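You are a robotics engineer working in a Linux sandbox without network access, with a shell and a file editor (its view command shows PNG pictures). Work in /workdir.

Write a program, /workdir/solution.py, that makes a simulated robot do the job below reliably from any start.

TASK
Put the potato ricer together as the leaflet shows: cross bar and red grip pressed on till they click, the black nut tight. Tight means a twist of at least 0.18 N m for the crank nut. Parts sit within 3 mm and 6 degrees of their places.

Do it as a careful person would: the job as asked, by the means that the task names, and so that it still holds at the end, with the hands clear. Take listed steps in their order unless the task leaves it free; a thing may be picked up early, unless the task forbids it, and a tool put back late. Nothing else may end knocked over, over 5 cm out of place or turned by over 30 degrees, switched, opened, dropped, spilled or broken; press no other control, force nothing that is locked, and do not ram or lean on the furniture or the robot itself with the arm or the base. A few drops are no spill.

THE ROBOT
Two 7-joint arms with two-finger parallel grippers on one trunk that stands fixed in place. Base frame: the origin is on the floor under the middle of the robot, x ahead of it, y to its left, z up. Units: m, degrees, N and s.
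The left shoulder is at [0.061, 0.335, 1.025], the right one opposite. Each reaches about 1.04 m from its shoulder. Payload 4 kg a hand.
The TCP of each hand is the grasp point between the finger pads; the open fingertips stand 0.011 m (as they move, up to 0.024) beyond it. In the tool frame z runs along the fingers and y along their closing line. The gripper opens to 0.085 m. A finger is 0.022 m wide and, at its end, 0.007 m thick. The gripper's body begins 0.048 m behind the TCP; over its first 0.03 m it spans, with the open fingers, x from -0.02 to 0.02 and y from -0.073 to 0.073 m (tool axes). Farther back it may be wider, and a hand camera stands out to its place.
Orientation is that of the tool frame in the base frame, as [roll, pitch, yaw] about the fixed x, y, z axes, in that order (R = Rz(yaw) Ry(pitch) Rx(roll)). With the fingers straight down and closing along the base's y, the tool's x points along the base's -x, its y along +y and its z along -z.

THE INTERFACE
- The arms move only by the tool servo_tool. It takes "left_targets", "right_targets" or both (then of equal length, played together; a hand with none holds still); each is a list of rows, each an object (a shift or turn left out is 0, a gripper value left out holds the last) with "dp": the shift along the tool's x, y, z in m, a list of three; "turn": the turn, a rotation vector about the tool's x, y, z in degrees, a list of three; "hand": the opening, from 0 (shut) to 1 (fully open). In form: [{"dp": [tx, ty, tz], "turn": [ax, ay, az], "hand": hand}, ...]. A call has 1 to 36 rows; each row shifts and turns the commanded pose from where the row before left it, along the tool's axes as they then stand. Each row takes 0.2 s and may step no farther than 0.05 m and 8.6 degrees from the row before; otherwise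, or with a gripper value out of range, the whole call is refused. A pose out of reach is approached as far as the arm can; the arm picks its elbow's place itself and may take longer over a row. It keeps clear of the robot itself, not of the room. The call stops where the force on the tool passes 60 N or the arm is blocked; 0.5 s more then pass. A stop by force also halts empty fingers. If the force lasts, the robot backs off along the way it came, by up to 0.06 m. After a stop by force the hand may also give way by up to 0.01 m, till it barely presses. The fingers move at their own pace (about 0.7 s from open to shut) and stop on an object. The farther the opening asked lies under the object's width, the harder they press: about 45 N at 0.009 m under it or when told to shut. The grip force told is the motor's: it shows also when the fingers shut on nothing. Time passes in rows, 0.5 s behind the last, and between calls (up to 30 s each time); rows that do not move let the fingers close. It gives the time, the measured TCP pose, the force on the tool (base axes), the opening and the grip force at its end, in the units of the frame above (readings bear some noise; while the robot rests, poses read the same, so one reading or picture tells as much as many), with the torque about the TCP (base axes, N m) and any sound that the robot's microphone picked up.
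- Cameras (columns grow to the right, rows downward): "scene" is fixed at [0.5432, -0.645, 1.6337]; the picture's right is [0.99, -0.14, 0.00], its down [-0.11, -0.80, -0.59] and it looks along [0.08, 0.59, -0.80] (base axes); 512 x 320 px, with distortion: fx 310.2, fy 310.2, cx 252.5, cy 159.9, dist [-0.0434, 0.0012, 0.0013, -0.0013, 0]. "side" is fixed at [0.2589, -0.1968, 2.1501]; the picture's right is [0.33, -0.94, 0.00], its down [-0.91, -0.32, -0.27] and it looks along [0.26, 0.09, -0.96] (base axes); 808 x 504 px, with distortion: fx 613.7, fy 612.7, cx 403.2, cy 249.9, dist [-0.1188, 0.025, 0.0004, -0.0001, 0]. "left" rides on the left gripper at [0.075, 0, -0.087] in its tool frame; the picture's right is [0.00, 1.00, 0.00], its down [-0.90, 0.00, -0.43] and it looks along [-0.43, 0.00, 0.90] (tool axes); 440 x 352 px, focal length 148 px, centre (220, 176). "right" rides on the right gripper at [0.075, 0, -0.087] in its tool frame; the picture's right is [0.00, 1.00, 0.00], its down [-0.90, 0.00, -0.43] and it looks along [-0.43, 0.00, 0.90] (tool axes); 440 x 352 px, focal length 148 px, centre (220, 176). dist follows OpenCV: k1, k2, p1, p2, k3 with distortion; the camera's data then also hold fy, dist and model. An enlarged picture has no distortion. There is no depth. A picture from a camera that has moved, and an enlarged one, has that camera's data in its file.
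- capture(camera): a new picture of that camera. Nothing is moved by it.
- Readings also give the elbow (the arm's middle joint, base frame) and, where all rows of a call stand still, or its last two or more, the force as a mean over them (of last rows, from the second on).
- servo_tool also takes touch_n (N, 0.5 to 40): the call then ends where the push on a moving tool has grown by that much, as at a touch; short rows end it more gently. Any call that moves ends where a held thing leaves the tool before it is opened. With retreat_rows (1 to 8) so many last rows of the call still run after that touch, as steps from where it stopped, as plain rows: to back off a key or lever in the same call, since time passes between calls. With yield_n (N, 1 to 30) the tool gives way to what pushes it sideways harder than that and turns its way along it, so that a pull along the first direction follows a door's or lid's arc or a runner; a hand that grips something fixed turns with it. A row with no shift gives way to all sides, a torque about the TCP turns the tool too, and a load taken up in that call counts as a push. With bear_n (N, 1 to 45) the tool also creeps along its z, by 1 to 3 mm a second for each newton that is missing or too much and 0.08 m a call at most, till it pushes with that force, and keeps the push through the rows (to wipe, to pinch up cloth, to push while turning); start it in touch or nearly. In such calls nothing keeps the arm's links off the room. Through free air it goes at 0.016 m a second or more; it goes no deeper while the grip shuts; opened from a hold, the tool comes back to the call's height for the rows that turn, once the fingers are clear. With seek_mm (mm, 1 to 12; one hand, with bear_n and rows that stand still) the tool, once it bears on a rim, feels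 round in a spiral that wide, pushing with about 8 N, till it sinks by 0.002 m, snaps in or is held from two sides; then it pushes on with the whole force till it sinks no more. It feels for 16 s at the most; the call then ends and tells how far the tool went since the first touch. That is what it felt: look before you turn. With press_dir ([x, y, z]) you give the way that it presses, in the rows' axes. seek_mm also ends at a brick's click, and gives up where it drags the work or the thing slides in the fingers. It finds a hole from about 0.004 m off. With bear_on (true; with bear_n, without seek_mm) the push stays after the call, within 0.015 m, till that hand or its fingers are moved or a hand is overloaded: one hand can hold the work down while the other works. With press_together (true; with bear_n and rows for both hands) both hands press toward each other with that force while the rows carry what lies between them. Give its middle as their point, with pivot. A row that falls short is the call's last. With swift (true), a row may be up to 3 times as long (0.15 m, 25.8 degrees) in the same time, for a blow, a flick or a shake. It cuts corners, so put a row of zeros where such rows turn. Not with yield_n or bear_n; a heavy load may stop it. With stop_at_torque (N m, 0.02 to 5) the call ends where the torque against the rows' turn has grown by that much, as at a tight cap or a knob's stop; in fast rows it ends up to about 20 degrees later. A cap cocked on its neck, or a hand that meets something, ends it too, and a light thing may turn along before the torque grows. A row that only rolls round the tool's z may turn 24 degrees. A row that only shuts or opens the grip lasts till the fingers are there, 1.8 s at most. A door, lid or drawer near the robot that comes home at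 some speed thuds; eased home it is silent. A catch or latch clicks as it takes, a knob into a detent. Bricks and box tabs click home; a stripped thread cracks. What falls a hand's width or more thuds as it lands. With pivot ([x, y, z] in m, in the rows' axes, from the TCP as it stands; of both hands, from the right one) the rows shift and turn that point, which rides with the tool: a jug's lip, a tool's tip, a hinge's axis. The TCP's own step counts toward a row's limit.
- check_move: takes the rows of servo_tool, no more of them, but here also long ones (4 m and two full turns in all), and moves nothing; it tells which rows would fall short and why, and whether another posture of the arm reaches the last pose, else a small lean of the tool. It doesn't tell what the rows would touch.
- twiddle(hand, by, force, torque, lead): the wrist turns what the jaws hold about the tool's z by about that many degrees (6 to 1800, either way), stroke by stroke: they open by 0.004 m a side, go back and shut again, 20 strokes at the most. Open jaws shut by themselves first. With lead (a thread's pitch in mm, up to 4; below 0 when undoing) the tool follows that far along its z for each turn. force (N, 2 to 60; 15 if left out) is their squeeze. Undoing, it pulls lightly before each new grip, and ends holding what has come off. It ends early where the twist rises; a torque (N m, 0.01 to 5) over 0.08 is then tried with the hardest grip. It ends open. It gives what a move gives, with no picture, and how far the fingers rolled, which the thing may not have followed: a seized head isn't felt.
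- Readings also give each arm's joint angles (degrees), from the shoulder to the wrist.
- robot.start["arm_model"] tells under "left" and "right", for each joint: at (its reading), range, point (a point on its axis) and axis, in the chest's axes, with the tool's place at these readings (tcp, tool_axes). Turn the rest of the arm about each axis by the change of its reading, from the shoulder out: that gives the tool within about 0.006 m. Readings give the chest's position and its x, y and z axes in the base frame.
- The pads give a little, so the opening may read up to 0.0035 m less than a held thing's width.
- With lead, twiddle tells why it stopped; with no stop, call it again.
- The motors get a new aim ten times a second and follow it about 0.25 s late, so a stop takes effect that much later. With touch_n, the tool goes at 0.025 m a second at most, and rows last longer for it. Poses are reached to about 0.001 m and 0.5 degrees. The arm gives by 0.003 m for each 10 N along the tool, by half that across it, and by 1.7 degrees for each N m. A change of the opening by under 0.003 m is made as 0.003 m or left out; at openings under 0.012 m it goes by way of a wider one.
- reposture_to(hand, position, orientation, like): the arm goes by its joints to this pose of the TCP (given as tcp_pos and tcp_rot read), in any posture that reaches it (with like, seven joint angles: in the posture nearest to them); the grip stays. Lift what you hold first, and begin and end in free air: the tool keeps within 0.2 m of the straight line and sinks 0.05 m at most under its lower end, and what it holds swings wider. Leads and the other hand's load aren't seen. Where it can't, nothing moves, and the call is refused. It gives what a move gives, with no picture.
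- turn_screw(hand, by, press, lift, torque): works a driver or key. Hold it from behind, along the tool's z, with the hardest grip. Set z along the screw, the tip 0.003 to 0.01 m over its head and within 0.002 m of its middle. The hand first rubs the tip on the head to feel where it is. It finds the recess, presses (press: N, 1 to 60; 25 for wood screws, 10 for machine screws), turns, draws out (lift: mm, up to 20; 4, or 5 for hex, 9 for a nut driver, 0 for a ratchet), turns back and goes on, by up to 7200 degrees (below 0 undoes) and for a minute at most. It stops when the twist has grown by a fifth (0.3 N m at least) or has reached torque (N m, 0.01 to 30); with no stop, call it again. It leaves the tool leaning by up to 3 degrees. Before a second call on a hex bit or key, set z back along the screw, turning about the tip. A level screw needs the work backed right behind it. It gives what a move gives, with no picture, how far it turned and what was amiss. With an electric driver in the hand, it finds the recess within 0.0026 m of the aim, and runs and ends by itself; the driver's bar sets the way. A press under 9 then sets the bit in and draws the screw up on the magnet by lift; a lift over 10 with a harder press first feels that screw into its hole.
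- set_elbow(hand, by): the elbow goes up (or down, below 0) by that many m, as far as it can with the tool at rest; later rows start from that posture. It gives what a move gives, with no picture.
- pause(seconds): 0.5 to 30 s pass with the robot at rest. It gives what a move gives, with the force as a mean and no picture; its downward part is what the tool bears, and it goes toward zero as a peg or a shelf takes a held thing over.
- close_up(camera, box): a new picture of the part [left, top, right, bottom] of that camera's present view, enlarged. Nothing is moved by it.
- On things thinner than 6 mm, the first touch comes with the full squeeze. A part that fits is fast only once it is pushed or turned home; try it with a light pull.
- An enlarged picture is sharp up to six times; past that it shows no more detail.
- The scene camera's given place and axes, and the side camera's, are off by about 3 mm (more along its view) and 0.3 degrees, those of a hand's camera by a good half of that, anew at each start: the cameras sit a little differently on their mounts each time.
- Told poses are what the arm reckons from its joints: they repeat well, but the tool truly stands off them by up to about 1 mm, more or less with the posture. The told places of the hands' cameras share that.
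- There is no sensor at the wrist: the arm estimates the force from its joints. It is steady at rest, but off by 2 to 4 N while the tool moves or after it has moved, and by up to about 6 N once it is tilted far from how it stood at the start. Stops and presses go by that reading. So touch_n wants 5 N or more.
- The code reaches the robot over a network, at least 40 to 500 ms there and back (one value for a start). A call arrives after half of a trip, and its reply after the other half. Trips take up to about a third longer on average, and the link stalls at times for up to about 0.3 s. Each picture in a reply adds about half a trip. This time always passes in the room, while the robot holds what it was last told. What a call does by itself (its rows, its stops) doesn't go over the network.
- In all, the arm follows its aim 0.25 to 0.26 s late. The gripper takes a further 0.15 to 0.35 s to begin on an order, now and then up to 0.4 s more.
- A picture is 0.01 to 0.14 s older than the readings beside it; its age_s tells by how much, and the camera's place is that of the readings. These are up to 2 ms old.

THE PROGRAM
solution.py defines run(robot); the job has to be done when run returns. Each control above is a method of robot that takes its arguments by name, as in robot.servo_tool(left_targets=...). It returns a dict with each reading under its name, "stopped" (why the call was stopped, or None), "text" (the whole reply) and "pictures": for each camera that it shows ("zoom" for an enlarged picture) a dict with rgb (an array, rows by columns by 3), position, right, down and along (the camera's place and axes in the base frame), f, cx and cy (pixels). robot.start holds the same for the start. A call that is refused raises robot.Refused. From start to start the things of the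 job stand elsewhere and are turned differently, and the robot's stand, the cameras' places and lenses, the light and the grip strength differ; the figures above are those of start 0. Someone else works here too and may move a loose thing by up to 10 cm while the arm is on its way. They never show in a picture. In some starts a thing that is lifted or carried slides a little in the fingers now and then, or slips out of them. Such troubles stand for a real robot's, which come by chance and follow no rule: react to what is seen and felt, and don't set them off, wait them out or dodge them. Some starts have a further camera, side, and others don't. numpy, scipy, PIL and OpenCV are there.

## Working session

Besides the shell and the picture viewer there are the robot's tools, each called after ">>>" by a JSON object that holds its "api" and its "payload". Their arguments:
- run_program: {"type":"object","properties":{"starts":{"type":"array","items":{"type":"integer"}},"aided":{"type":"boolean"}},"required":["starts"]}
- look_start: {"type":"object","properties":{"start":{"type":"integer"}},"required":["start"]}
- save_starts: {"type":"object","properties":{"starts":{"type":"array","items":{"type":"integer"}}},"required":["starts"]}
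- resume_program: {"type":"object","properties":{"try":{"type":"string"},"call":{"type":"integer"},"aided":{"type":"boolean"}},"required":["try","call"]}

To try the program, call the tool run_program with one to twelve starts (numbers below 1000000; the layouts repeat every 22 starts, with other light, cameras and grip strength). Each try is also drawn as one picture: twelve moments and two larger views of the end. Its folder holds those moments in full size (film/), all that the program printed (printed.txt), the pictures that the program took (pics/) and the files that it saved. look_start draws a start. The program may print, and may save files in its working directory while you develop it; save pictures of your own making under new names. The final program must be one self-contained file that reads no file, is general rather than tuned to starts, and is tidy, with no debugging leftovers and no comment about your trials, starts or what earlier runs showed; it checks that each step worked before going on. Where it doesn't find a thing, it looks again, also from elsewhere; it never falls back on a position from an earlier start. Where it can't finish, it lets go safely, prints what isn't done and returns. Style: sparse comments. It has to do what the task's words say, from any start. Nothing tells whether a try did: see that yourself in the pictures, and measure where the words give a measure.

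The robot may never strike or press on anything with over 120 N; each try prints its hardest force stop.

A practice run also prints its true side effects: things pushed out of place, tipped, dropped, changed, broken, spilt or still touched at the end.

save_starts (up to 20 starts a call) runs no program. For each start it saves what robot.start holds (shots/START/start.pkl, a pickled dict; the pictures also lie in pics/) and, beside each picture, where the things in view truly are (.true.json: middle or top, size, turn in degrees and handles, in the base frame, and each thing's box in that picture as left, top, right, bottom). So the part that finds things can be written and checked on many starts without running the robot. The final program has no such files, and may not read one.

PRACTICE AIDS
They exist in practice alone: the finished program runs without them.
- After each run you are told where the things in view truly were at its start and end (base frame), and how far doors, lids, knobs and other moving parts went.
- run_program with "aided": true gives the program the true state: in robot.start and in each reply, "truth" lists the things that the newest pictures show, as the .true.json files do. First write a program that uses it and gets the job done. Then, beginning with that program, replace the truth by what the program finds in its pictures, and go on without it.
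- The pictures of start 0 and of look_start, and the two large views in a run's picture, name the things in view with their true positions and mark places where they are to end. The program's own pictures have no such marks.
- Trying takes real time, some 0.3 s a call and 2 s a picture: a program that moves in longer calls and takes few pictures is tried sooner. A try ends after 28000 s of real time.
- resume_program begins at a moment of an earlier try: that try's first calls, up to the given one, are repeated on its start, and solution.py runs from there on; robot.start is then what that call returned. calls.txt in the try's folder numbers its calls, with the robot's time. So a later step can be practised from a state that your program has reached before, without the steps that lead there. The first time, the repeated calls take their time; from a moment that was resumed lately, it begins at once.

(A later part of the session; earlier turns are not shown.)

View /workdir/dev/m.png

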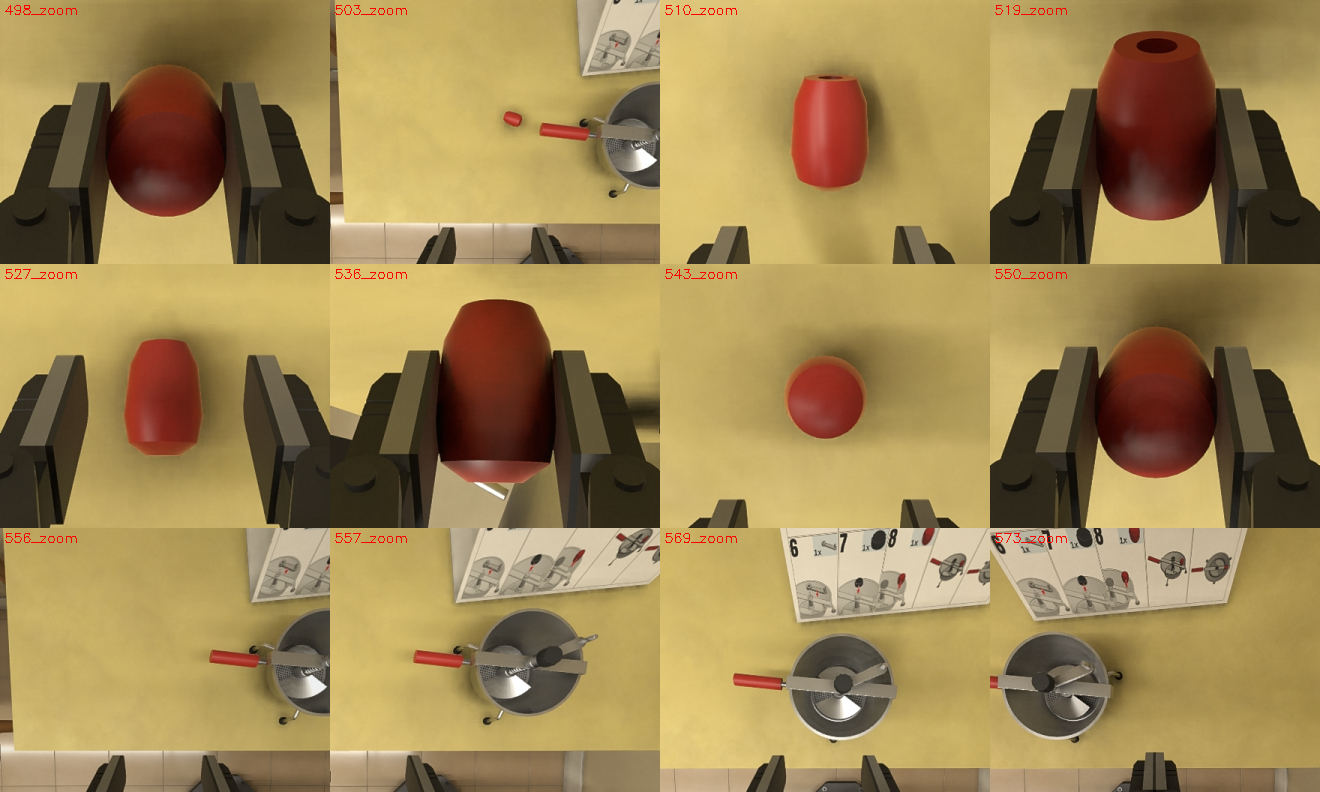

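>>> {"api": "run_program", "payload": {"starts": [112,113,114,115]}}

```text
start 112: the program ran to its end; ended at 671 s after 465 calls; force stops 0; side effects: none; picture: runs/071_start112/film.png
truly, at the start (base frame, m): ricer bowl middle [0.644, -0.028, 0.792], turned -95.0 degrees; sieve disc middle [0.572, -0.27, 0.751], turned -80.0 degrees; pressing paddle middle [0.761, -0.343, 0.794], turned 1.0 degrees; coil spring middle [0.521, -0.392, 0.76], turned -176.0 degrees; crank arm middle [0.752, 0.244, 0.754], turned 89.0 degrees; cross bar middle [0.815, 0.063, 0.752], turned 104.0 degrees; crank nut middle [0.681, -0.525, 0.749], turned 154.0 degrees; crank grip middle [0.648, 0.179, 0.753], turned -172.0 degrees
truly, at the end (base frame, m): ricer bowl middle [0.641, -0.032, 0.792], turned -97.0 degrees; sieve disc middle [0.644, -0.082, 0.781], turned -53.0 degrees; pressing paddle middle [0.644, -0.083, 0.827], turned 83.0 degrees; coil spring middle [0.644, -0.083, 0.822], turned -30.0 degrees; crank arm middle [0.64, -0.117, 0.872], turned -97.0 degrees; cross bar middle [0.644, -0.082, 0.845], turned 83.0 degrees; crank nut middle [0.644, -0.083, 0.88], turned 145.0 degrees; crank grip middle [0.636, -0.153, 0.883], turned -120.0 degrees
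The potato ricer is put together.

start 113: the program ran to its end; ended at 627 s after 434 calls; force stops 0; side effects: none; picture: runs/071_start113/film.png
truly, at the start (base frame, m): ricer bowl middle [0.676, -0.048, 0.792], turned 86.0 degrees; sieve disc middle [0.541, -0.304, 0.751], turned -117.0 degrees; pressing paddle middle [0.739, -0.304, 0.794], turned -6.0 degrees; coil spring middle [0.536, -0.424, 0.76], turned -21.0 degrees; crank arm middle [0.727, 0.246, 0.754], turned 108.0 degrees; cross bar middle [0.631, 0.277, 0.752], turned 79.0 degrees; crank nut middle [0.673, -0.443, 0.749], turned -1.0 degrees; crank grip middle [0.831, 0.119, 0.753], turned -7.0 degrees
truly, at the end (base frame, m): ricer bowl middle [0.67, -0.049, 0.792], turned 87.0 degrees; sieve disc middle [0.665, 0.001, 0.781], turned -90.0 degrees; pressing paddle middle [0.664, 0.001, 0.827], turned -92.0 degrees; coil spring middle [0.664, 0.001, 0.822], turned -38.0 degrees; crank arm middle [0.666, 0.036, 0.872], turned 87.0 degrees; cross bar middle [0.664, 0.001, 0.845], turned -94.0 degrees; crank nut middle [0.664, 0.002, 0.88], turned -168.0 degrees; crank grip middle [0.668, 0.072, 0.883], turned 0.0 degrees
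The potato ricer is put together.

start 114: the program ran to its end; ended at 672 s after 413 calls; force stops 0; side effects: none; picture: runs/071_start114/film.png
truly, at the start (base frame, m): ricer bowl middle [0.661, 0.05, 0.792], turned -90.0 degrees; sieve disc middle [0.609, -0.247, 0.751], turned -95.0 degrees; pressing paddle middle [0.778, -0.377, 0.794], turned -75.0 degrees; coil spring middle [0.626, -0.343, 0.76], turned 74.0 degrees; crank arm middle [0.748, 0.346, 0.754], turned -145.0 degrees; cross bar middle [0.52, 0.219, 0.752], turned 82.0 degrees; crank nut middle [0.717, -0.162, 0.749], turned 158.0 degrees; crank grip middle [0.83, -0.005, 0.753], turned -102.0 degrees
truly, at the end (base frame, m): ricer bowl middle [0.661, 0.05, 0.792], turned -90.0 degrees; sieve disc middle [0.669, 0.0, 0.781], turned -73.0 degrees; pressing paddle middle [0.669, 0.0, 0.827], turned 2.0 degrees; coil spring middle [0.668, -0.001, 0.821], turned 124.0 degrees; crank arm middle [0.635, -0.001, 0.873], turned -179.0 degrees; cross bar middle [0.669, 0.0, 0.845], turned 89.0 degrees; crank nut middle [0.669, 0.0, 0.879], turned -54.0 degrees; crank grip middle [0.833, -0.007, 0.753], turned -30.0 degrees; potato ricer leaflet middle [1.002, -0.05, 0.873], turned -85.0 degrees
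Trying again: the cross bar is not where it was.
Trying again: the left hand has no free way.
Trying again: the left hand has no free way.
Trying again: the left hand has no free way.
Trying again: the left hand has no free way.
Trying again: the left hand has no free way.
Trying again: the left hand has no free way.
Trying again: the left hand has no free way.
Trying again: the left hand has no free way.
Trying again: the left hand has no free way.
Gave up, since the left hand has no free way. Not done: press on the red grip, turn the crank away from the handle.
The hands are not back at rest: the left hand has no free way.

start 115: the program ran to its end; ended at 565 s after 424 calls; force stops 0; side effects: none; picture: runs/071_start115/film.png
truly, at the start (base frame, m): ricer bowl middle [0.656, -0.003, 0.792], turned -87.0 degrees; sieve disc middle [0.561, -0.284, 0.751], turned -91.0 degrees; pressing paddle middle [0.723, -0.273, 0.794], turned 85.0 degrees; coil spring middle [0.671, -0.411, 0.76], turned -143.0 degrees; crank arm middle [0.74, 0.333, 0.754], turned -139.0 degrees; cross bar middle [0.62, 0.207, 0.752], turned -14.0 degrees; crank nut middle [0.81, -0.111, 0.749], turned 107.0 degrees; crank grip middle [0.572, 0.315, 0.753], turned -87.0 degrees
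truly, at the end (base frame, m): ricer bowl middle [0.653, -0.009, 0.792], turned -89.0 degrees; sieve disc middle [0.663, -0.058, 0.781], turned -64.0 degrees; pressing paddle middle [0.662, -0.059, 0.827], turned -89.0 degrees; coil spring middle [0.662, -0.058, 0.822], turned 10.0 degrees; crank arm middle [0.663, -0.093, 0.872], turned -89.0 degrees; cross bar middle [0.663, -0.059, 0.845], turned -90.0 degrees; crank nut middle [0.662, -0.06, 0.88], turned -9.0 degrees; crank grip middle [0.663, -0.129, 0.883], turned -107.0 degrees
The potato ricer is put together.
```

```bash
cd /workdir; ls; ls runs | tail -8; ls runs/071_start114; cat runs/071_start114/printed.txt; tail -60 runs/071_start114/calls.txt | cut -c1-220
```

```text
dev
pics
runs
shots
solution.py
start0
070_start108
070_start109
070_start110
070_start111
071_start112
071_start113
071_start114
071_start115
calls.txt
film
film.png
pics
printed.txt
solution.py
Trying again: the cross bar is not where it was.
Trying again: the left hand has no free way.
Trying again: the left hand has no free way.
Trying again: the left hand has no free way.
Trying again: the left hand has no free way.
Trying again: the left hand has no free way.
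Trying again: the left hand has no free way.
Trying again: the left hand has no free way.
Trying again: the left hand has no free way.
Trying again: the left hand has no free way.
Gave up, since the left hand has no free way. Not done: press on the red grip, turn the crank away from the handle.
The hands are not back at rest: the left hand has no free way.
354 579.8 s servo_tool
355 581.7 s servo_tool
356 584.1 s servo_tool
357 585.0 s servo_tool
358 586.4 s servo_tool
359 587.9 s servo_tool
360 589.2 s servo_tool
361 590.4 s servo_tool
362 591.3 s servo_tool
363 595.0 s servo_tool
364 596.5 s servo_tool
365 598.9 s servo_tool
366 599.1 s close_up
367 599.7 s close_up
368 601.8 s servo_tool
369 602.7 s servo_tool
370 604.7 s servo_tool
371 605.0 s check_move
372 607.0 s servo_tool
373 608.9 s servo_tool
374 610.2 s servo_tool
375 611.9 s servo_tool
376 613.4 s servo_tool
377 615.0 s servo_tool
378 615.2 s close_up
379 615.6 s close_up
380 619.6 s servo_tool
381 619.8 s close_up
382 620.2 s close_up
383 620.5 s close_up
384 620.9 s close_up
385 622.3 s close_up
386 629.7 s check_move
387 634.1 s servo_tool
388 635.8 s servo_tool
389 636.0 s close_up
390 637.0 s close_up
391 638.3 s servo_tool
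392 639.2 s servo_tool
393 644.7 s servo_tool
394 645.6 s servo_tool
395 646.5 s servo_tool
396 648.1 s servo_tool
397 648.3 s close_up
398 649.8 s servo_tool
399 650.1 s close_up
400 651.4 s close_up
401 652.6 s close_up
402 654.0 s close_up
403 655.2 s close_up
404 656.5 s close_up
405 657.7 s close_up
406 659.0 s close_up
407 660.3 s close_up
408 661.6 s close_up
409 665.2 s servo_tool
410 666.5 s servo_tool
411 669.2 s servo_tool
412 671.3 s servo_tool
413 672.3 s servo_tool
```

```bash
cd /workdir; cat dev/src/50_plan.py
```

```text
# ---------------------------------------------------------------- planning

# width: across the grasp; floor: height of the fingertips on the part; waist: where it is taken if it lies;
# seat: height of its base when on; entry: where that first meets the assembly; slack: if it stops no higher
# than this over its seat, it isn't caught; period: of its yaw, 0 if round; sag: how far a long part
# may slide down without leaving the fingers.
Part = namedtuple('Part', 'width floor waist seat entry slack period sag', defaults=[0.0])
PARTS = {
    'disc': Part(0.014, 0.0050, None, 0.770, 0.780, 0.0028, 0),
    'paddle': Part(0.010, 0.0460, 0.072, 0.773, 0.793, 0.0045, 180, 0.04),
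    'spring': Part(0.017, 0.0210, 0.025, 0.801, 0.882, 0.0060, 0),
    'bar': Part(0.022, 0.0040, 0.031, 0.834, 0.871, 0.0050, 180),
    'crank': Part(0.022, 0.0022, 0.026, 0.859, 0.882, 0.0040, 360),
    'nut': Part(0.029, 0.0030, 0.010, 0.877, 0.882, 0.0028, 0),
    'grip': Part(0.028, 0.0160, 0.025, 0.865, 0.887, 0.0060, 0),
}
# The parts that click, with the spacing of the places at which they are tried if they catch.
CLICKING = {'bar': 0.0013, 'grip': 0.0021}
# Where the long parts can be taken by their flat faces while they lie on edge: x, z and thickness.
FLATS = {'bar': [(x, 0.0125, 0.003) for x in (-0.07, -0.03, 0.03, 0.07)],
         'crank': [(0, 0.006, 0.012), (0.03, 0.003, 0.006), (0.05, 0.003, 0.006)]}
TIGHT_NUT = 0.871
CRANK_RADIUS = 0.072
PIN_WIDTH = 0.008
TILTS = (0, 10, 20, 30, 40, -10, -20, -30, -40)
HEADINGS = np.arange(-180, 180, 15)
ROOM = 0.012
SPREAD = 0.016
PASSING = 1.02

Grasp = namedtuple('Grasp', 'tool width exact')
Move = namedtuple('Move', 'cost hand grasp goal approach slide')


def pinch(point, floor, heading, tilt, width, roll=0, corner=0.006):
    """The tool pose whose pads reach down to floor along the plumb line through point."""
    R, tip = tool_axes(heading, tilt, roll), finger_reach(width)
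    contact = R @ [-corner * np.clip(tilt / (25 if corner < 0.008 else 5), -1, 1), 0, tip - 0.011 + corner]
    depth = np.abs(R[2]) @ [0.011, (width + SPREAD) / 2 + 0.006, tip]
    return pose(at(point - contact, floor + depth), R)


def holds(name, T, awkward):
    """Where a part can be taken: (point, floor, heading, width, extra cost); None marks a grasp fit for assembly."""
    part, base, yaw = PARTS[name], T[:3, 3], yaw_of(T)
    if upside_down(T) and part.period:
        spots, width = ([(x, 0, 12.5) for x in (-50, 50)], part.width) if name == 'bar' else ([(50, 0, 3)], 0.016)
        return [(p, p[2] - 0.009, yaw + a, width, 0) for p in apply(T, np.array(spots) / 1000) for a in (0, 180)]
    if upside_down(T):
        return [(base, TABLE + 0.005, heading, part.width, 0) for heading in HEADINGS]
    if lies(T):
        along, corners, found = bearing(T[:3, 2]), apply(T, MODELS[name].corners), []
        offset, width = (CRANK_RADIUS, PIN_WIDTH) if name == 'crank' else (0, part.width)
        for shift, twist in itertools.product(*[(0, -0.006, 0.006), (0, -8, 8)] if awkward else [(0,), (0,)]):
            point = apply(T, (offset, 0, part.waist + shift))
            floor = max(point[2] - (0.005 if name == 'nut' else 0.012), TABLE + 0.002)
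            found += [(point, floor, along + twist + a, width, abs(twist) / 8 + abs(shift) * 100) for a in (0, 180)]
        for x, z, width in FLATS.get(name, ()):
            found += [(apply(T, (x, 0, z)), TABLE + 0.002, along + a, width, 3) for a in (90, 270)]
        for a in range(15, 166, 5 if awkward else 15) if name == 'grip' else ():
            across = corners @ unit(along + a + 90)
            point = (corners[across.argmin()] + corners[across.argmax()]) / 2
            found += [(point, TABLE + 0.002, along + a + b, np.ptp(across), 2) for b in (0, 180)]
        return found
    floor, headings = base[2] + part.floor, range(0, 360, 5) if awkward else HEADINGS
    found = [(base, floor, heading, part.width, None) for heading in ((yaw, yaw + 180) if name in ('bar', 'crank') else headings)]
    if name == 'crank':
        found += [(apply(T, (CRANK_RADIUS, 0, 0)), base[2] + 0.009, heading, PIN_WIDTH, 1.5) for heading in headings]
    if name == 'bar':
        found += [(apply(T, (x, 0, 0)), floor, yaw + a, part.width, abs(x) / 0.04)
                  for x in (-0.075, -0.05, -0.025, 0.025, 0.05, 0.075) for a in (0, 180)]
        found += [(base, base[2] + 0.016, heading, part.width, 1.5) for heading in headings]
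    return found


def grasps(name, T, awkward=False):
    """Grasps with a cost for each. The awkward ones lean sideways too; they only serve to fetch a part."""
    tilts = range(-45, 71, 5) if awkward else TILTS + (45, 52, 60) * lies(T)
    rolls = (0, -8, 8, -15, 15) if awkward else (0,)
    return [(Grasp(pinch(point, floor, heading, tilt, width, roll), width, extra is None and not roll),
             (tilt / 30) ** 2 + 0.3 * (tilt < 0) + (extra or 0) + 0.3 * abs(roll))
            for point, floor, heading, width, extra in holds(name, T, awkward) for tilt in tilts for roll in rolls]


def receptions(name, T):
    """The tool poses that take a long part by its hub, from its upper side, while it is held on end."""
    part = PARTS[name]
    tools = [T @ pinch((0, 0, 0), part.floor + 0.001, heading, tilt, part.width) for heading in (0, 180) for tilt in (25, -25)]
    return sorted(tools, key=lambda tool: tool[2, 2])[:2]


def crowding(room):
    return np.inf if room < 0.003 else 4 * (1 - min(room / ROOM, 1)) ** 2


def cheapest(*moves):
    return min(filter(None, moves), key=lambda move: move.cost, default=None)


class Obstacles:
    def __init__(self, things, keep=None):
        self.points = np.vstack([apply(T, model.skin) for model, T in things] + [[(0, 0, 0)]])
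        if keep:
            self.points = self.points[keep(self.points)]
        self.known = {}

    def tree(self):
        return cKDTree(self.points)

    def room(self, tool, gap):
        """The least distance between the gripper and anything; the pads may come nearer to the table."""
        key = np.round(np.r_[tool[:3].ravel(), gap] * 1000).astype(int).tobytes()
            boxes = hand_boxes(gap)
            lowest = tool[2, 3] + np.minimum(*(boxes * tool[2, :3]).transpose(1, 0, 2)).sum(1) - TABLE
            local = (self.points - tool[:3, 3]) @ tool[:3, :3]
            local = local[(np.abs(local[:, 0] - 0.022) < 0.105) & (np.abs(local[:, 1]) < 0.1) & (local[:, 2] < 0.05)]
            outside = np.maximum(np.maximum(boxes[:, None, 0] - local, local - boxes[:, None, 1]), 0)
            self.known[key] = min(np.sqrt((outside ** 2).sum(-1).min(initial=0.025 ** 2)), lowest[:4].min() + 0.010, lowest[4:].min())

    def part_room(self, name, T):
        skin = MODELS[name].skin
        return min(self.tree.query(apply(T, skin[::1 + len(skin) // 700]), distance_upper_bound=0.03)[0].min(), 0.03)

    def room_along(self, tool, gap, shift):
        steps = np.linspace(0, 1, 2 + int(norm(shift) / 0.02))
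        return min(self.room(shifted(tool, s * shift), gap) for s in steps)


def way_out(name, T, obstacles):
    """The level shifts after which a part can be lifted straight up, shortest first."""
    def clear_above(shift):
        return all(obstacles.part_room(name, shifted(T, shift + UP * z)) > min(0.008, z / 3) for z in np.arange(0.004, 0.12, 0.008))

    if clear_above(np.zeros(3)):
        return [np.zeros(3)]
    found, now = [], min(obstacles.part_room(name, T) - 0.001, 0.004)
    for angle in yaw_of(T) + np.arange(0, 360, 30):
        for length in np.arange(0.01, 0.22, 0.01):
            if obstacles.part_room(name, shifted(T, length * unit(angle) + 0.002 * UP)) < now:
                break
            if clear_above((length - 0.01) * unit(angle)):
                found.append(length * unit(angle))
                break
    return sorted(found, key=norm) or [np.zeros(3)]


class Planner:
    """Chooses hand, grasp and goal for one part, with the other things as they stand."""

    def __init__(self, hands, name, things, seats, barred):
        self.hands, self.name, self.seats, self.barred = hands, name, seats, barred
        self.around = Obstacles(things)
        axis = seats[0][0][:2, 3]
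        self.at_seat = Obstacles(things, lambda p: norm(p[:, :2] - axis) > 0.0135)

    def taking(self, hand, T, grasp, slides):
        """The cost of getting at a grasp and away with the part, the way in and the way out."""
        tool, gap, best = grasp.tool, grasp.width + SPREAD, (np.inf, None, None)
        if self.around.room(tool, gap) < 0.003:
            return best
        height = apply(T, MODELS[self.name].corners)[:, 2].max() + finger_reach(gap) + 0.02 - tool[2, 3]
        for slide in slides[:4]:
            out = min(self.around.room_along(tool, grasp.width, slide),
                      self.around.room_along(shifted(tool, slide), grasp.width, 0.1 * UP))
            out = crowding(out) + 10 * norm(slide) + hand.strain(shifted(tool, slide + 0.03 * UP))
            for approach in (UP * height, tool[:3, 2] * height / tool[2, 2]):
                cost = out + crowding(self.around.room_along(tool, gap, approach)) + hand.strain(shifted(tool, approach))
                if cost < best[0] - 0.5:
                    best = (cost, approach, slide)
        return best

    def best(self, T, goals, seating=False, awkward=False, hands=None):
        """The cheapest move of the part from T to one of the goals, which are (pose, cost)."""
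        options = [g for g in grasps(self.name, T, awkward) if g[0].exact or not seating]
        if not options or not goals:
            return None
        hands = hands or self.hands
        tools = np.array([g.tool for g, _ in options])
        ends = np.array([G for G, _ in goals])[None] @ (inverse(T) @ tools)[:, None]
        lift = PARTS[self.name].entry + 0.012 - goals[0][0][2, 3] if seating else 0.03
        raised = ends.copy()
        raised[..., 2, 3] += lift
        costs = np.array([c for _, c in options])[:, None] + np.array([c for _, c in goals])
        downward, rolled = -ends[..., 2, 2], np.abs(ends[..., 2, 1] - tools[:, None, 2, 1])
        costs = np.where((downward > (0.3 if awkward else 0.45)) & (rolled < 0.1), costs + 3 * (1 - downward) ** 2, np.inf)
        costs = np.array([costs + 2 * h.strain(tools)[:, None] + (2 if seating else 1) * h.strain(raised) for h in hands])
        there, slides = self.at_seat if seating else self.around, way_out(self.name, T, self.around)
        best = Move(np.inf, *[None] * 5)
        for h, g in zip(*np.unravel_index(np.argsort(costs.min(2), axis=None), costs.shape[:2])):
            hand, grasp = hands[h], options[g][0]
            if not costs[h, g].min() < best.cost:
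                break
            if any(hand is other and np.abs(grasp.tool - tool).max() < 0.1 for other, tool in self.barred):
                continue
            extra, approach, slide = self.taking(hand, T, grasp, slides)
            for k in np.argsort(costs[h, g]):
                cost = costs[h, g, k] + max(extra - 2 * hand.strain(grasp.tool), 0)
                if not cost < best.cost:
                    break
                cost += crowding(there.room_along(ends[g, k], grasp.width + 0.012, lift * UP))
                if cost < best.cost:
                    best = Move(cost, hand, grasp, goals[k][0], approach, slide)
        return best if best.hand else None

    def spots(self, table_room, near):
        """A few free places on the table that are handy for either arm or for both."""
        need = MODELS[self.name].radius + 0.025
        places = np.array([(x, y, TABLE + 0.01) for x in np.arange(0.50, 0.78, 0.02) for y in np.arange(-0.56, 0.57, 0.02)])
        flat = cKDTree(self.around.points[self.around.points[:, 2] < 0.95, :2])
        room = np.minimum(flat.query(places[:, :2])[0], table_room(places) - 0.01) - need
        found = []
        for wish in (near, (0.62, 0.33), (0.62, -0.33), (0.55, 0.1), (0.55, -0.1)):
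            costs = norm(places[:, :2] - wish[:2]) + 2 * np.maximum(0.03 - room, 0) + 9 * (room < -0.01)
            if costs.min() < 9 and all(norm(places[costs.argmin()] - p) > 0.05 for p in found):
                found.append(places[costs.argmin()])
        return [at(p, 0) for p in found]

    def offering(self, T, spots):
        """The move that holds a long part on end over a free spot, with its upper side toward the other hand."""
        moves = []
        for awkward, (giver, taker) in itertools.product((False, True), (self.hands, self.hands[::-1])):
            poses = [upright(at(spot, PASSING), 90 * giver.side) @ pose(R=tipped(100) @ spin(UP, a)) for spot in spots for a in (0, 180)]
            goals = [(G, 10 * awkward + taker.strain(np.array(receptions(self.name, G))).max()) for G in poses]
            moves.append(self.best(T, goals, awkward=awkward, hands=[giver]))
        return cheapest(*moves)

    def staging(self, T, spots):
        """The move to a pose on the table from which the part is nearer to being put on."""
        standing, stages = resting(self.name, STANDING), []
        for spot in spots:
            onward = None
            for yaw in HEADINGS:
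                G = upright(spot, yaw) @ standing
                if onward is None or PARTS[self.name].period and yaw % 30 == 0:
                    onward = self.best(G, self.seats, seating=True) or False
                if onward and (yaw % 30 == 0 or not PARTS[self.name].period):
                    stages.append((G, 5 + onward.cost + norm((spot - T[:3, 3])[:2])))
        staged = self.best(T, stages)
        if lies(T) and (staged is None or staged.cost > 14):
            attitudes = [tipped(89) @ spin(UP, a) for a in HEADINGS] if upside_down(T) else [spin(UP, -yaw_of(T)) @ T[:3, :3]]
            lying, turns = [resting(self.name, R) for R in attitudes], []
            for spot, yaw in itertools.product(spots, range(0, 360, 45)):
                onward = self.best(upright(spot, yaw) @ lying[0], stages)
                if onward:
                    turns += [(upright(spot, yaw) @ L, 5 + onward.cost + norm((spot - T[:3, 3])[:2])) for L in lying]
            staged, stages = cheapest(staged, self.best(T, turns)), turns
        if staged is None or staged.cost > 20:
            staged = cheapest(staged, self.best(T, stages, awkward=True))
        return staged

    def plan(self, T, table_room):
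        """The next move: onto the assembly if that is easy, else to a handier pose."""
        direct = None if lies(T) else self.best(T, self.seats, seating=True)
        if direct and direct.cost < 7:
            return direct, True
        spots = self.spots(table_room, T[:3, 3])
        staged = self.offering(T, spots) if upside_down(T) and PARTS[self.name].period else self.staging(T, spots)
        if direct and (staged is None or direct.cost < staged.cost):
            return direct, True
        if staged is None:
            raise Trouble(f'no hand can get at the {NAMES[self.name]}')
        return staged, False
```

```bash
cd /workdir; cat dev/src/60_job.py | sed -n 1,420p
```

```text
# ---------------------------------------------------------------- the job

LOOKOUTS = ((0.72, 0.36), (0.55, 0.10), (0.58, 0.56), (0.74, 0.14))
FEET = (30, 150, 270)
TIGHT = 0.26
RUN_DOWN = 2250
DRAW_UP = 180
PRESS = 0.008


class Job:
    def __init__(self, robot):
        self.rig = Rig(robot)
        self.hands = self.rig.hands
        self.places, self.fitted, self.leaflet, self.table_room = {}, [], None, None
        self.barred, self.doubted, self.shown, self.last_hold = [], [], None, None
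        self.clicks_before = self.wound = self.free_until = 0

    # ------------------------------------------------------------ looking

    def things(self, *without):
        held = [hand.held[0] for hand in self.hands if hand.held]
        found = [(MODELS[name], T) for name, T in self.places.items() if name not in (*without, *held)]
        return found + ([self.leaflet] if self.leaflet else [])

    def rests(self, name):
        return RESTS[name] + AFTER_A_FALL.get(name, []) * (name in self.rig.fallen)

    def beside(self, hand):
        other = self.rig.other(hand)
        return [(hand_model(5 * round(other.gap * 200)), other.tool)] + other.blockers(other.tool)[1:]

    def wide_views(self, hand):
        width, height = hand.lens.size
        return [hand.picture([x * width, 0.057 * height, (x + 0.568) * width, 0.625 * height]) for x in (0.216, 0.216 * (1 + hand.side))]

    def begin(self):
        for hand in self.hands:
            if not hand.can([hand.home]):
                hand.aim[3] += 360 * hand.side
            if hand.gap < 0.084:
                hand.jaws(FULL_GAP)
        waiting = self.hands
        for forward in (0.19, 0.12, 0.23):
            self.rig.move_both([shifted(hand.home, (forward, 0, 0)) for hand in self.hands])
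            waiting = [hand for hand in waiting if not hand.calibrate()]
            if not waiting:
                break
        self.rig.move_both([hand.home for hand in self.hands])
        for hand in self.hands:
            hand.restore_posture()

    def park(self, hand, *needed):
        """Takes a hand to its rest, or aside if the other one needs to get to poses near that."""
        goal = hand.aside if any(hand.side * T[1, 3] > 0.14 for T in needed) else hand.home
        if hand.miss(goal)[0] > 0.01 or hand.miss(goal)[1] > 5:
            self.travel(hand, goal)
            if goal is hand.home and not hand.held:
                hand.restore_posture()

    def innermost_first(self):
        return sorted(self.hands, key=lambda hand: hand.side * hand.tool[1, 3])

    def survey(self, wanted):
        """Finds the bowl and the loose parts, from more and more places until the wanted one has shown."""
        views = []
        for hand in self.innermost_first():
            self.park(hand)
        for hand in self.hands:
            views += self.wide_views(hand)
        for lookout, hand in [(None, None), *itertools.product(LOOKOUTS, self.hands)]:
            if hand:
                self.travel(hand, pose((lookout[0], lookout[1] * hand.side, 1.08), tool_axes(0, 22)))
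                views += self.wide_views(hand)
            seen = wanted in self.interpret(views) and (wanted == 'bowl' or self.confirm(wanted))
            if hand:
                self.park(hand)
            if seen:
                return
        raise Trouble(f'the {NAMES[wanted]} is nowhere to be seen')

    def confirm(self, name):
        """Checks a find in an enlarged picture of the camera that sees it best."""
        points = apply(self.places[name], MODELS[name].skin[::20])

        def merit(hand):
            eye = apply(hand.tool, hand.mount)
            return (1.2 - hand.hidden(hand.tool, points, self.things(name)).mean()) / norm(points[0] - eye)

        fit = self.identify(max(self.hands, key=merit), name)
        if fit:
            self.places[name] = fit.T
        return bool(fit)

    def interpret(self, views):
        survey = Survey(views)
        bowl = survey.bowl()
        if bowl is None:
            return []
        known = self.places.get('bowl', bowl)
        self.bowl_is_at(at_axis(bowl, known) if norm(bowl[:3, 3] - known[:3, 3]) < 0.005 else bowl)
        found = ['bowl', *self.fitted]
        for name in found:
            survey.strike(MODELS[name], self.places[name])
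        self.leaflet, self.table_room = survey.leaflet() or self.leaflet, survey.inside
        if self.leaflet:
            survey.strike(*self.leaflet)
        for name in RESTS:
            if name not in found and all(not hand.held or hand.held[0] != name for hand in self.hands):
                T = survey.part(name, self.rests(name), [p for n, p in self.doubted if n == name])
                self.places.pop(name, None)
                if T is not None:
                    self.places[name] = T
                    survey.strike(MODELS[name], T)
                    found.append(name)
        return found

    def bowl_is_at(self, T):
        for name in self.fitted:
            self.places[name] = T @ inverse(self.places['bowl']) @ self.places[name]
        self.places['bowl'] = T

    def vantage(self, hand, tool, model, T, others, also=None):
        """A pose level with tool from which the camera sees a thing well and nearly from above, and also some points."""
        obstacles, middle = self.obstacles(hand), apply(T, model.middle)
        ahead, over, options = unit(yaw_of(tool)), at(middle - apply(tool, hand.mount), 0), []
        shifts = [over + x * ahead + y * np.cross(UP, ahead) for x in (-0.05, -0.025, 0, 0.025, 0.05) for y in (0, -0.035, 0.035)]
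        for shift in shifts + [0 * over, 0.5 * over]:
            there = shifted(tool, shift)
            eye = apply(there, hand.mount)
            points = apply(T, model.outline(T, eye, 0.02 if model.radius > 0.04 else 0.008)[0])
            hidden = hand.hidden(there, points, others).mean() + (0 if also is None else 0.3 * hand.hidden(there, also, []).mean())
            slant = norm((eye - middle)[:2]) / (eye - middle)[2]
            options.append((6 * hidden + 3 * slant ** 2 + 3 * norm(shift) + 0.3 * float(hand.strain(there)), there))
        for cost, there in sorted(options, key=lambda o: o[0]):
            if cost < np.inf and self.room(hand, obstacles, there) > 0.008:
                return there
        return tool

    def fit_loose(self, views, name, T, reach, turn):
        turns = [(UP, turn)] if PARTS[name].period or name == 'nut' or lies(T) else []
        model = LYING[name] if name in LYING and lies(T) else MODELS[name]
        return Fit(views, model, T, level(reach), turns, self.things(name))

    def identify(self, hand, name):
        """The fit of a loose part near its known place, however it lies; None if it isn't there."""
        model, T = MODELS[name], self.places[name]
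        middle = apply(T, model.middle)
        view = hand.look(middle, model.radius + 0.025)
        survey = Survey([view])
        for thing in self.things(name):
            survey.strike(*thing)
        guesses = [T] + [found[0][1] for found in survey.candidates(name, self.rests(name)) if found]
        guesses += [turned(G, apply(G, model.middle), UP, 180) for G in guesses if name == 'crank' or lies(G)]
        fits = [self.fit_loose([view], name, G, 0.008, 15) for G in guesses if name != 'spring' or G[:3, 2] @ T[:3, 2] > -0.1]
        wrong = self.wrong_way_up(hand, name, fits)
        rates = [fit.score + 0.5 * survey.match(name, fit.T)[0] - 0.03 * (fit is not fits[0]) - (fit in wrong) for fit in fits]
        fit = fits[int(np.argmax(rates))]
        if max(rates) > 0.47 and fit.score > 0.2:
            return fit
        self.doubted.append((name, middle))
        return None

    def wrong_way_up(self, hand, name, fits):
        """The fits that turn up another side than the one that shows; the outline doesn't tell that."""
        over, standing = [fit for fit in fits if upside_down(fit.T)], [fit for fit in fits if not lies(fit.T)]
        if name == 'nut':
            return [fit for fit in over if not shows_hole(fit.views[0], fit.T)]
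        if not (name in TOPS and over and standing):
            return []
        T = max(standing, key=lambda fit: fit.score).T
        top = Fit([hand.look(apply(T, TOPS[name].middle), 0.025)], TOPS[name], T, level(0.002), others=self.things(name))
        return over if top.score > 0.26 else standing

    def inspect(self, hand, name, focus):
        """The pose of a loose part from close by, most exact around the focus."""
        model, T, fit = MODELS[name], self.places[name], self.identify(hand, name)
        if not fit:
            raise Trouble(f'the {NAMES[name]} is not where it was')
        same = model.radius > 0.04 and apart(fit.T, T)[1] < 20
        focus = apply(fit.T @ inverse(T), focus) if same else apply(fit.T, model.middle)
        return self.fit_loose(fit.views + [hand.look(focus, 0.03)], name, fit.T, 0.002, 3).T

    def track_bowl(self, hand):
        """Looks at the bowl and tells how far it has moved."""
        T = self.places['bowl']
        view = hand.look(apply(T, (0, 0, 0.1)), 0.11)
        others = [(MODELS[name], self.places[name]) for name in self.fitted] + self.beside(hand)
        handle_shows = view.shows(apply(T, HANDLE_LINE), others).mean() > 0.4
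        fit = Fit([view], MODELS['bowl'], T, level(0.012), [(UP, 5)] * bool(handle_shows), others, pivot=T[:3, 3])
        found = fit.T
        if fit.score < 0.3:
            found = Survey([hand.picture([0, 0, *hand.lens.size])]).bowl()
            if found is None:
                raise Trouble('the bowl is not where it was')
        self.bowl_is_at(found)
        return norm(found[:3, 3] - T[:3, 3]), view

    def target(self, name):
        """The model and the name of what a part goes onto."""
        under = {'disc': 'bowl', 'paddle': 'disc', 'grip': 'crank'}.get(name, 'paddle')
        return {'bowl': RIM_MODEL, 'paddle': SHAFT_MODEL}.get(under, MODELS[under]), under

    def sight(self, hand, name, tool):
        """Takes the hand to where it sees the place of a part, and measures that place."""
        model, under = self.target(name)
        for _ in range(3):
            others = [(MODELS[n], self.places[n]) for n in self.fitted if n != under]
            before = self.places['bowl']
            seen = PIN_MODEL if name == 'grip' else model
            self.travel(hand, self.vantage(hand, tool, seen, self.places[under], others))
            moved, view = self.track_bowl(hand)
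            if moved < 0.015:
                break
            tool = shifted(tool, self.places['bowl'][:3, 3] - before[:3, 3])
        others = [(MODELS[n], self.places[n]) for n in self.fitted if n != under]
        if name == 'crank':
            self.places[under] = Fit([view], MODELS[under], self.places[under], level(0.002), [(UP, 90)], others).T
        if name == 'grip':
            self.find_crank(hand, view)
            T = self.places[under]
            fit = Fit([hand.look(apply(T, (CRANK_RADIUS, 0, 0.02)), 0.02), view], model, T, level(0.003), [(UP, 3)], others)
        elif name == 'paddle':
            T = at_axis(self.places[under], self.places['bowl'])
            fit = Fit([hand.look(apply(T, (0, 0, 0.015)), 0.02), view], model, T, level(0.004))
        elif name != 'disc':
            fit = self.shaft_from(hand, others)
        else:
            return
        if fit.score < 0.12:
            raise Trouble(f'the {NAMES[under]} is not in its place')
        self.places[under] = fit.T

    def shaft_from(self, hand, others):
        """The fit of the shaft's tip, which is told from its shadow by the topmost part around it."""
        top, T = self.fitted[-1], at_axis(self.places['paddle'], self.places['bowl'])
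        view = hand.look(apply(T, (0, 0, 0.1)), 0.02)
        start = at_axis(self.places[top], T)
        around = Fit([view], MODELS[top], start, level(0.005), [(UP, 3)] * bool(PARTS[top].period), pivot=start[:3, 3])
        return Fit([view], SHAFT_MODEL, at_axis(T, around.T), level(0.0015), [(UP, 3)], others)

    def crank_from(self, view):
        """The pose of the crank, which may have turned any way, and a score. Its tip tells it from the cross bar."""
        hub, others = self.places['crank'][:3, 3], [(MODELS['nut'], self.places['nut'])]
        tip, offset = (MODELS['grip'], pose((CRANK_RADIUS, 0, 0.004))) if 'grip' in self.fitted else (PIN_MODEL, np.eye(4))
        found = []
        for yaw in range(0, 360, 30):
            end = Fit([view], tip, upright(hub, yaw) @ offset, [(unit(yaw), 0.003), (UP, 0.003)], [(UP, 16)], others, hub, 0)
            whole = Fit([view], MODELS['crank'], upright(hub, yaw_of(end.T)), level(0.002), [(UP, 2)], others, hub)
            found.append((end.score * min(1, end.seen / 0.6) * (whole.score + 0.1), end, whole))
        _, end, whole = max(found, key=lambda f: f[0])
        return whole.T, end.score

    def find_crank(self, hand, view):
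        T, score = self.crank_from(view)
        if score < 0.3:
            self.travel(hand, self.vantage(hand, hand.aimed(), RIM_MODEL, self.places['bowl'], []))
            T, score = max((T, score), self.crank_from(self.track_bowl(hand)[1]), key=lambda found: found[1])
        if score < 0.22:
            raise Trouble('the end of the crank is not to be seen')
        self.crank_is_at(T)

    def held_pose(self, hand, G):
        """Where the held part shows in the tool frame, searched from G; how much better that fits; whether it shows at all.

        A shift along the line of sight barely shows, so it needs more evidence than one across it.
        """
        model, sag, T = MODELS[hand.held[0]], PARTS[hand.held[0]].sag, hand.tool @ G
        pads = apply(hand.tool, (0, 0, 0.015))
        view = hand.look((apply(T, model.middle) + pads) / 2, min(model.radius + 0.008, 0.06))
        in_bowl = norm((pads - self.places['bowl'][:3, 3])[:2]) < 0.08
        view.blockers[-1:] = self.things(*['bowl'] * bool(in_bowl))
        x, y, z = hand.tool[:3, :3].T
        still = Fit([view], model, T, [(x, 0.0003), (y, 0.0003), (z, 0.0003)], [(y, 0.3)], pivot=pads)
        ahead, starts = np.cross(y, UP), [T]
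        if sag:
            lower = shifted(T, -sag / 2 * UP)
            starts.append(Fit([view], model, lower, [(UP, 0.7 * sag), (ahead, 0.003)], [(UP, 8)], pivot=pads, stiffness=0).T)
        fits = [Fit([view], model, S, [(ahead, 0.003), (y, 0.0008), (UP, 0.008)], [(y, 12)], pivot=pads, stiffness=0.05) for S in starts]
        fit = max(fits, key=lambda f: f.score + 0.06 * (f is fits[0]))
        if fit.score > 0.2 and fit.seen > 0.25:
            deeper = norm(apply(fit.T, model.middle) - view.eye) - norm(apply(T, model.middle) - view.eye)
            return inverse(hand.tool) @ fit.T, fit.score - still.score - min(15 * abs(deeper), 0.07), True
        return G, 0, fit.score > 0.13 or fit.seen < 0.25

    # ------------------------------------------------------------ moving

    def obstacles(self, hand):
        return Obstacles(self.things() + self.beside(hand))

    def room(self, hand, obstacles, tool, gap=0.0):
        room = obstacles.room(tool, max(gap, hand.gap))
        if hand.held:
            name, T = hand.held[0], tool @ hand.held[1]
            slid = (obstacles.part_room(name, shifted(T, -sag * UP)) for sag in np.arange(0, PARTS[name].sag + 0.001, 0.02))
            room = min(room, *slid, apply(T, MODELS[name].corners)[:, 2].min() - TABLE)
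        return room

    def travel(self, hand, goal, gap=None, within=0.002):
        """Goes to a pose by the lowest route that is clear, and above all loose parts if it is long."""
        obstacles, here = self.obstacles(hand), hand.aimed()
        ends = [self.room(hand, obstacles, T, gap or 0) for T in (here, goal)]
        tops = [apply(T, MODELS[n].corners)[:, 2].max() for n, T in self.places.items()
                if n not in ('bowl', *self.fitted) and not (hand.held and hand.held[0] == n)]
        hang = (here[2, 3] - apply(here @ hand.held[1], MODELS[hand.held[0]].corners)[:, 2].min()) if hand.held else 0
        far = norm((goal - here)[:2, 3]) > 0.13
        lowest = max(tops + [TABLE]) + max(hang, 0.028) + 0.012 if far else 0
        routes, detours = [[goal]] if min(here[2, 3], goal[2, 3]) >= lowest else [], []
        for height in np.arange(max(lowest, min(here[2, 3], goal[2, 3])), 1.2, 0.025):
            up, over = (hand.pulled_in(shifted(T, UP * max(height - T[2, 3], 0))) for T in (here, goal))
            a, b = hand.coordinates(up), hand.coordinates(over)
            routes.append([up, hand.pulled_in(pose((a + b)[:3] / 2, tool_axes(*(a + b)[3:] / 2))), over, goal])
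            detours.append([up, *[hand.pulled_in(pose(c[:3], tool_axes(c[3]))) for c in (a, (a + b) / 2, b)], over, goal])
        best = (np.inf, None)
        for cost, route in [(0.05 * k + extra, r) for extra, kind in ((0, routes), (20, detours)) for k, r in enumerate(kind)]:
            for point in hand.course(route, 0.015, 8)[1:]:
                T = pose(point[:3], tool_axes(*point[3:]))
                room = self.room(hand, obstacles, T, gap or 0)
                wish = min(0.02, *(spare - 0.002 + 0.15 * norm((T - end)[:2, 3]) for spare, end in zip(ends, (here, goal))))
                blocked = room < min(wish, 0.003) - 0.001 or norm(T[:3, 3] - WRIST * T[:3, 2] - hand.shoulder) > REACH + 0.008
                cost += np.inf if blocked else (max(wish - room, 0) / 0.008) ** 2
                if cost >= best[0]:
                    break
            else:
                best = (cost, route)
        if best[1] is None:
            raise Trouble(f'the {hand.name} hand has no free way')
        hand.move(*best[1], gap=gap, within=within)

    def let_go(self, hand, name, T):
        """Opens the fingers and lifts them clear of the part that now stands at T."""
        hand.held, self.places[name] = None, T
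        hand.jaws(hand.gap + 0.013)
        self.withdraw(hand, name)

    def withdraw(self, hand, name):
        tops = [apply(self.places[n], MODELS[n].corners)[:, 2].max() for n in (self.fitted if name in self.fitted else [name])]
        here, obstacles = hand.aimed(), self.obstacles(hand)
        height = max(max(tops) + 0.04 - here[2, 3], 0.01)
        ways = [UP * height, here[:3, 2] * height / here[2, 2]]
        way = max(ways, key=lambda w: min(obstacles.room_along(shifted(here, w / 3), hand.gap, w * 2 / 3), 0.004)
                  - float(hand.strain(shifted(here, w)) == np.inf))
        hand.move(shifted(here, way), within=0.005)

    # ------------------------------------------------------------ the steps

    def seat(self, name, yaw):
        """The pose of a part on the assembly, with a yaw as near to the given one as it may have."""
        under = self.places[self.target(name)[1]]
        if name in ('bar', 'crank'):
            yaw += wrap(yaw_of(self.places['bowl' if name == 'bar' else 'paddle']) - yaw, 180)
        return upright(at(apply(under, (CRANK_RADIUS * (name == 'grip'), 0, 0)), PARTS[name].seat), yaw)

    def seats(self, name):
        if name == 'paddle':
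            handy = bearing(self.places['bowl'][:3, 3] - self.hands[0].shoulder)
            return [(self.seat(name, handy + a), (wrap(a, 180) / 40) ** 2) for a in HEADINGS]
        if name in ('bar', 'crank'):
            first = yaw_of(self.seat(name, 0))
            return [(self.seat(name, first + a), 0) for a in (0, 180)]
        return [(self.seat(name, a), 0) for a in HEADINGS]

    def planner(self, name):
        return Planner(self.hands, name, self.things(name), self.seats(name), self.barred)

    def reach_for(self, name):
        """Plans a move, and looks at the part from close by until the plan suits what it sees."""
        for _ in range(12):
            T = self.places[name]
            move, final = self.planner(name).plan(T, self.table_room)
            hand, tool, gap = move.hand, move.grasp.tool, move.grasp.width + SPREAD
            above, end = shifted(tool, move.approach), move.goal @ inverse(T) @ tool
            self.park(self.rig.other(hand), hand.tool, tool, end)
            lift = PARTS[name].entry + 0.01 - PARTS[name].seat if final else 0.03
            if not hand.can([above, tool, above, shifted(end, lift * UP), end]):
                if hand.flipped():
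                    self.park(hand)
                else:
                    self.barred.append((hand, tool))
                continue
            hand.gap, was = gap, hand.gap
            lookout = self.vantage(hand, above, MODELS[name], T, self.things(name))
            hand.gap = was
            self.travel(hand, lookout, gap)
            seen = self.places[name] = self.inspect(hand, name, tool[:3, 3])
            tool = seen @ inverse(T) @ tool
            distance, angle = apart(seen, T)
            if (distance < 0.015 and angle < 20 and hand.strain(tool) < np.inf
                    and Obstacles(self.things(name)).room_along(tool, gap, move.approach) > 0.002):
                return move._replace(grasp=move.grasp._replace(tool=tool)), final
        raise Trouble(f'no hand can get at the {NAMES[name]}')

    def grasp(self, hand, name, grasp, approach):
        (tool, width, _), T = grasp, self.places[name]
        self.barred.append((hand, tool))
        self.travel(hand, shifted(tool, approach), None if abs(hand.gap - width - SPREAD) < 0.003 else width + SPREAD, 0.001)
        blocked = hand.feel(-approach, 10) and hand.miss(tool)[0] > 0.004
        if not blocked:
            hand.move(tool, within=0.001)
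            hand.jaws(0)
        if not blocked and min(width, PARTS[name].width) - 0.003 < hand.gap < width + 0.004:
            G = inverse(hand.tool) @ T
            G[1, 3] = (inverse(tool) @ T)[1, 3]
            hand.held = (name, G)
            self.shown, _, shows = self.held_pose(hand, G)
            if shows or self.rig.other(hand).held:
                self.barred.pop()
                return
        hand.held = None
        hand.jaws(width + SPREAD)
        hand.move(shifted(tool, approach))
        raise Trouble(f"the fingers {'touched something above' if blocked else 'missed'} the {NAMES[name]}")

    def take(self, name, move):
        hand = move.hand
        self.grasp(hand, name, move.grasp, move.approach)
        if norm(move.slide):
            hand.move(shifted(hand.aimed(), 0.002 * UP))
            if hand.feel(move.slide, 9):
```

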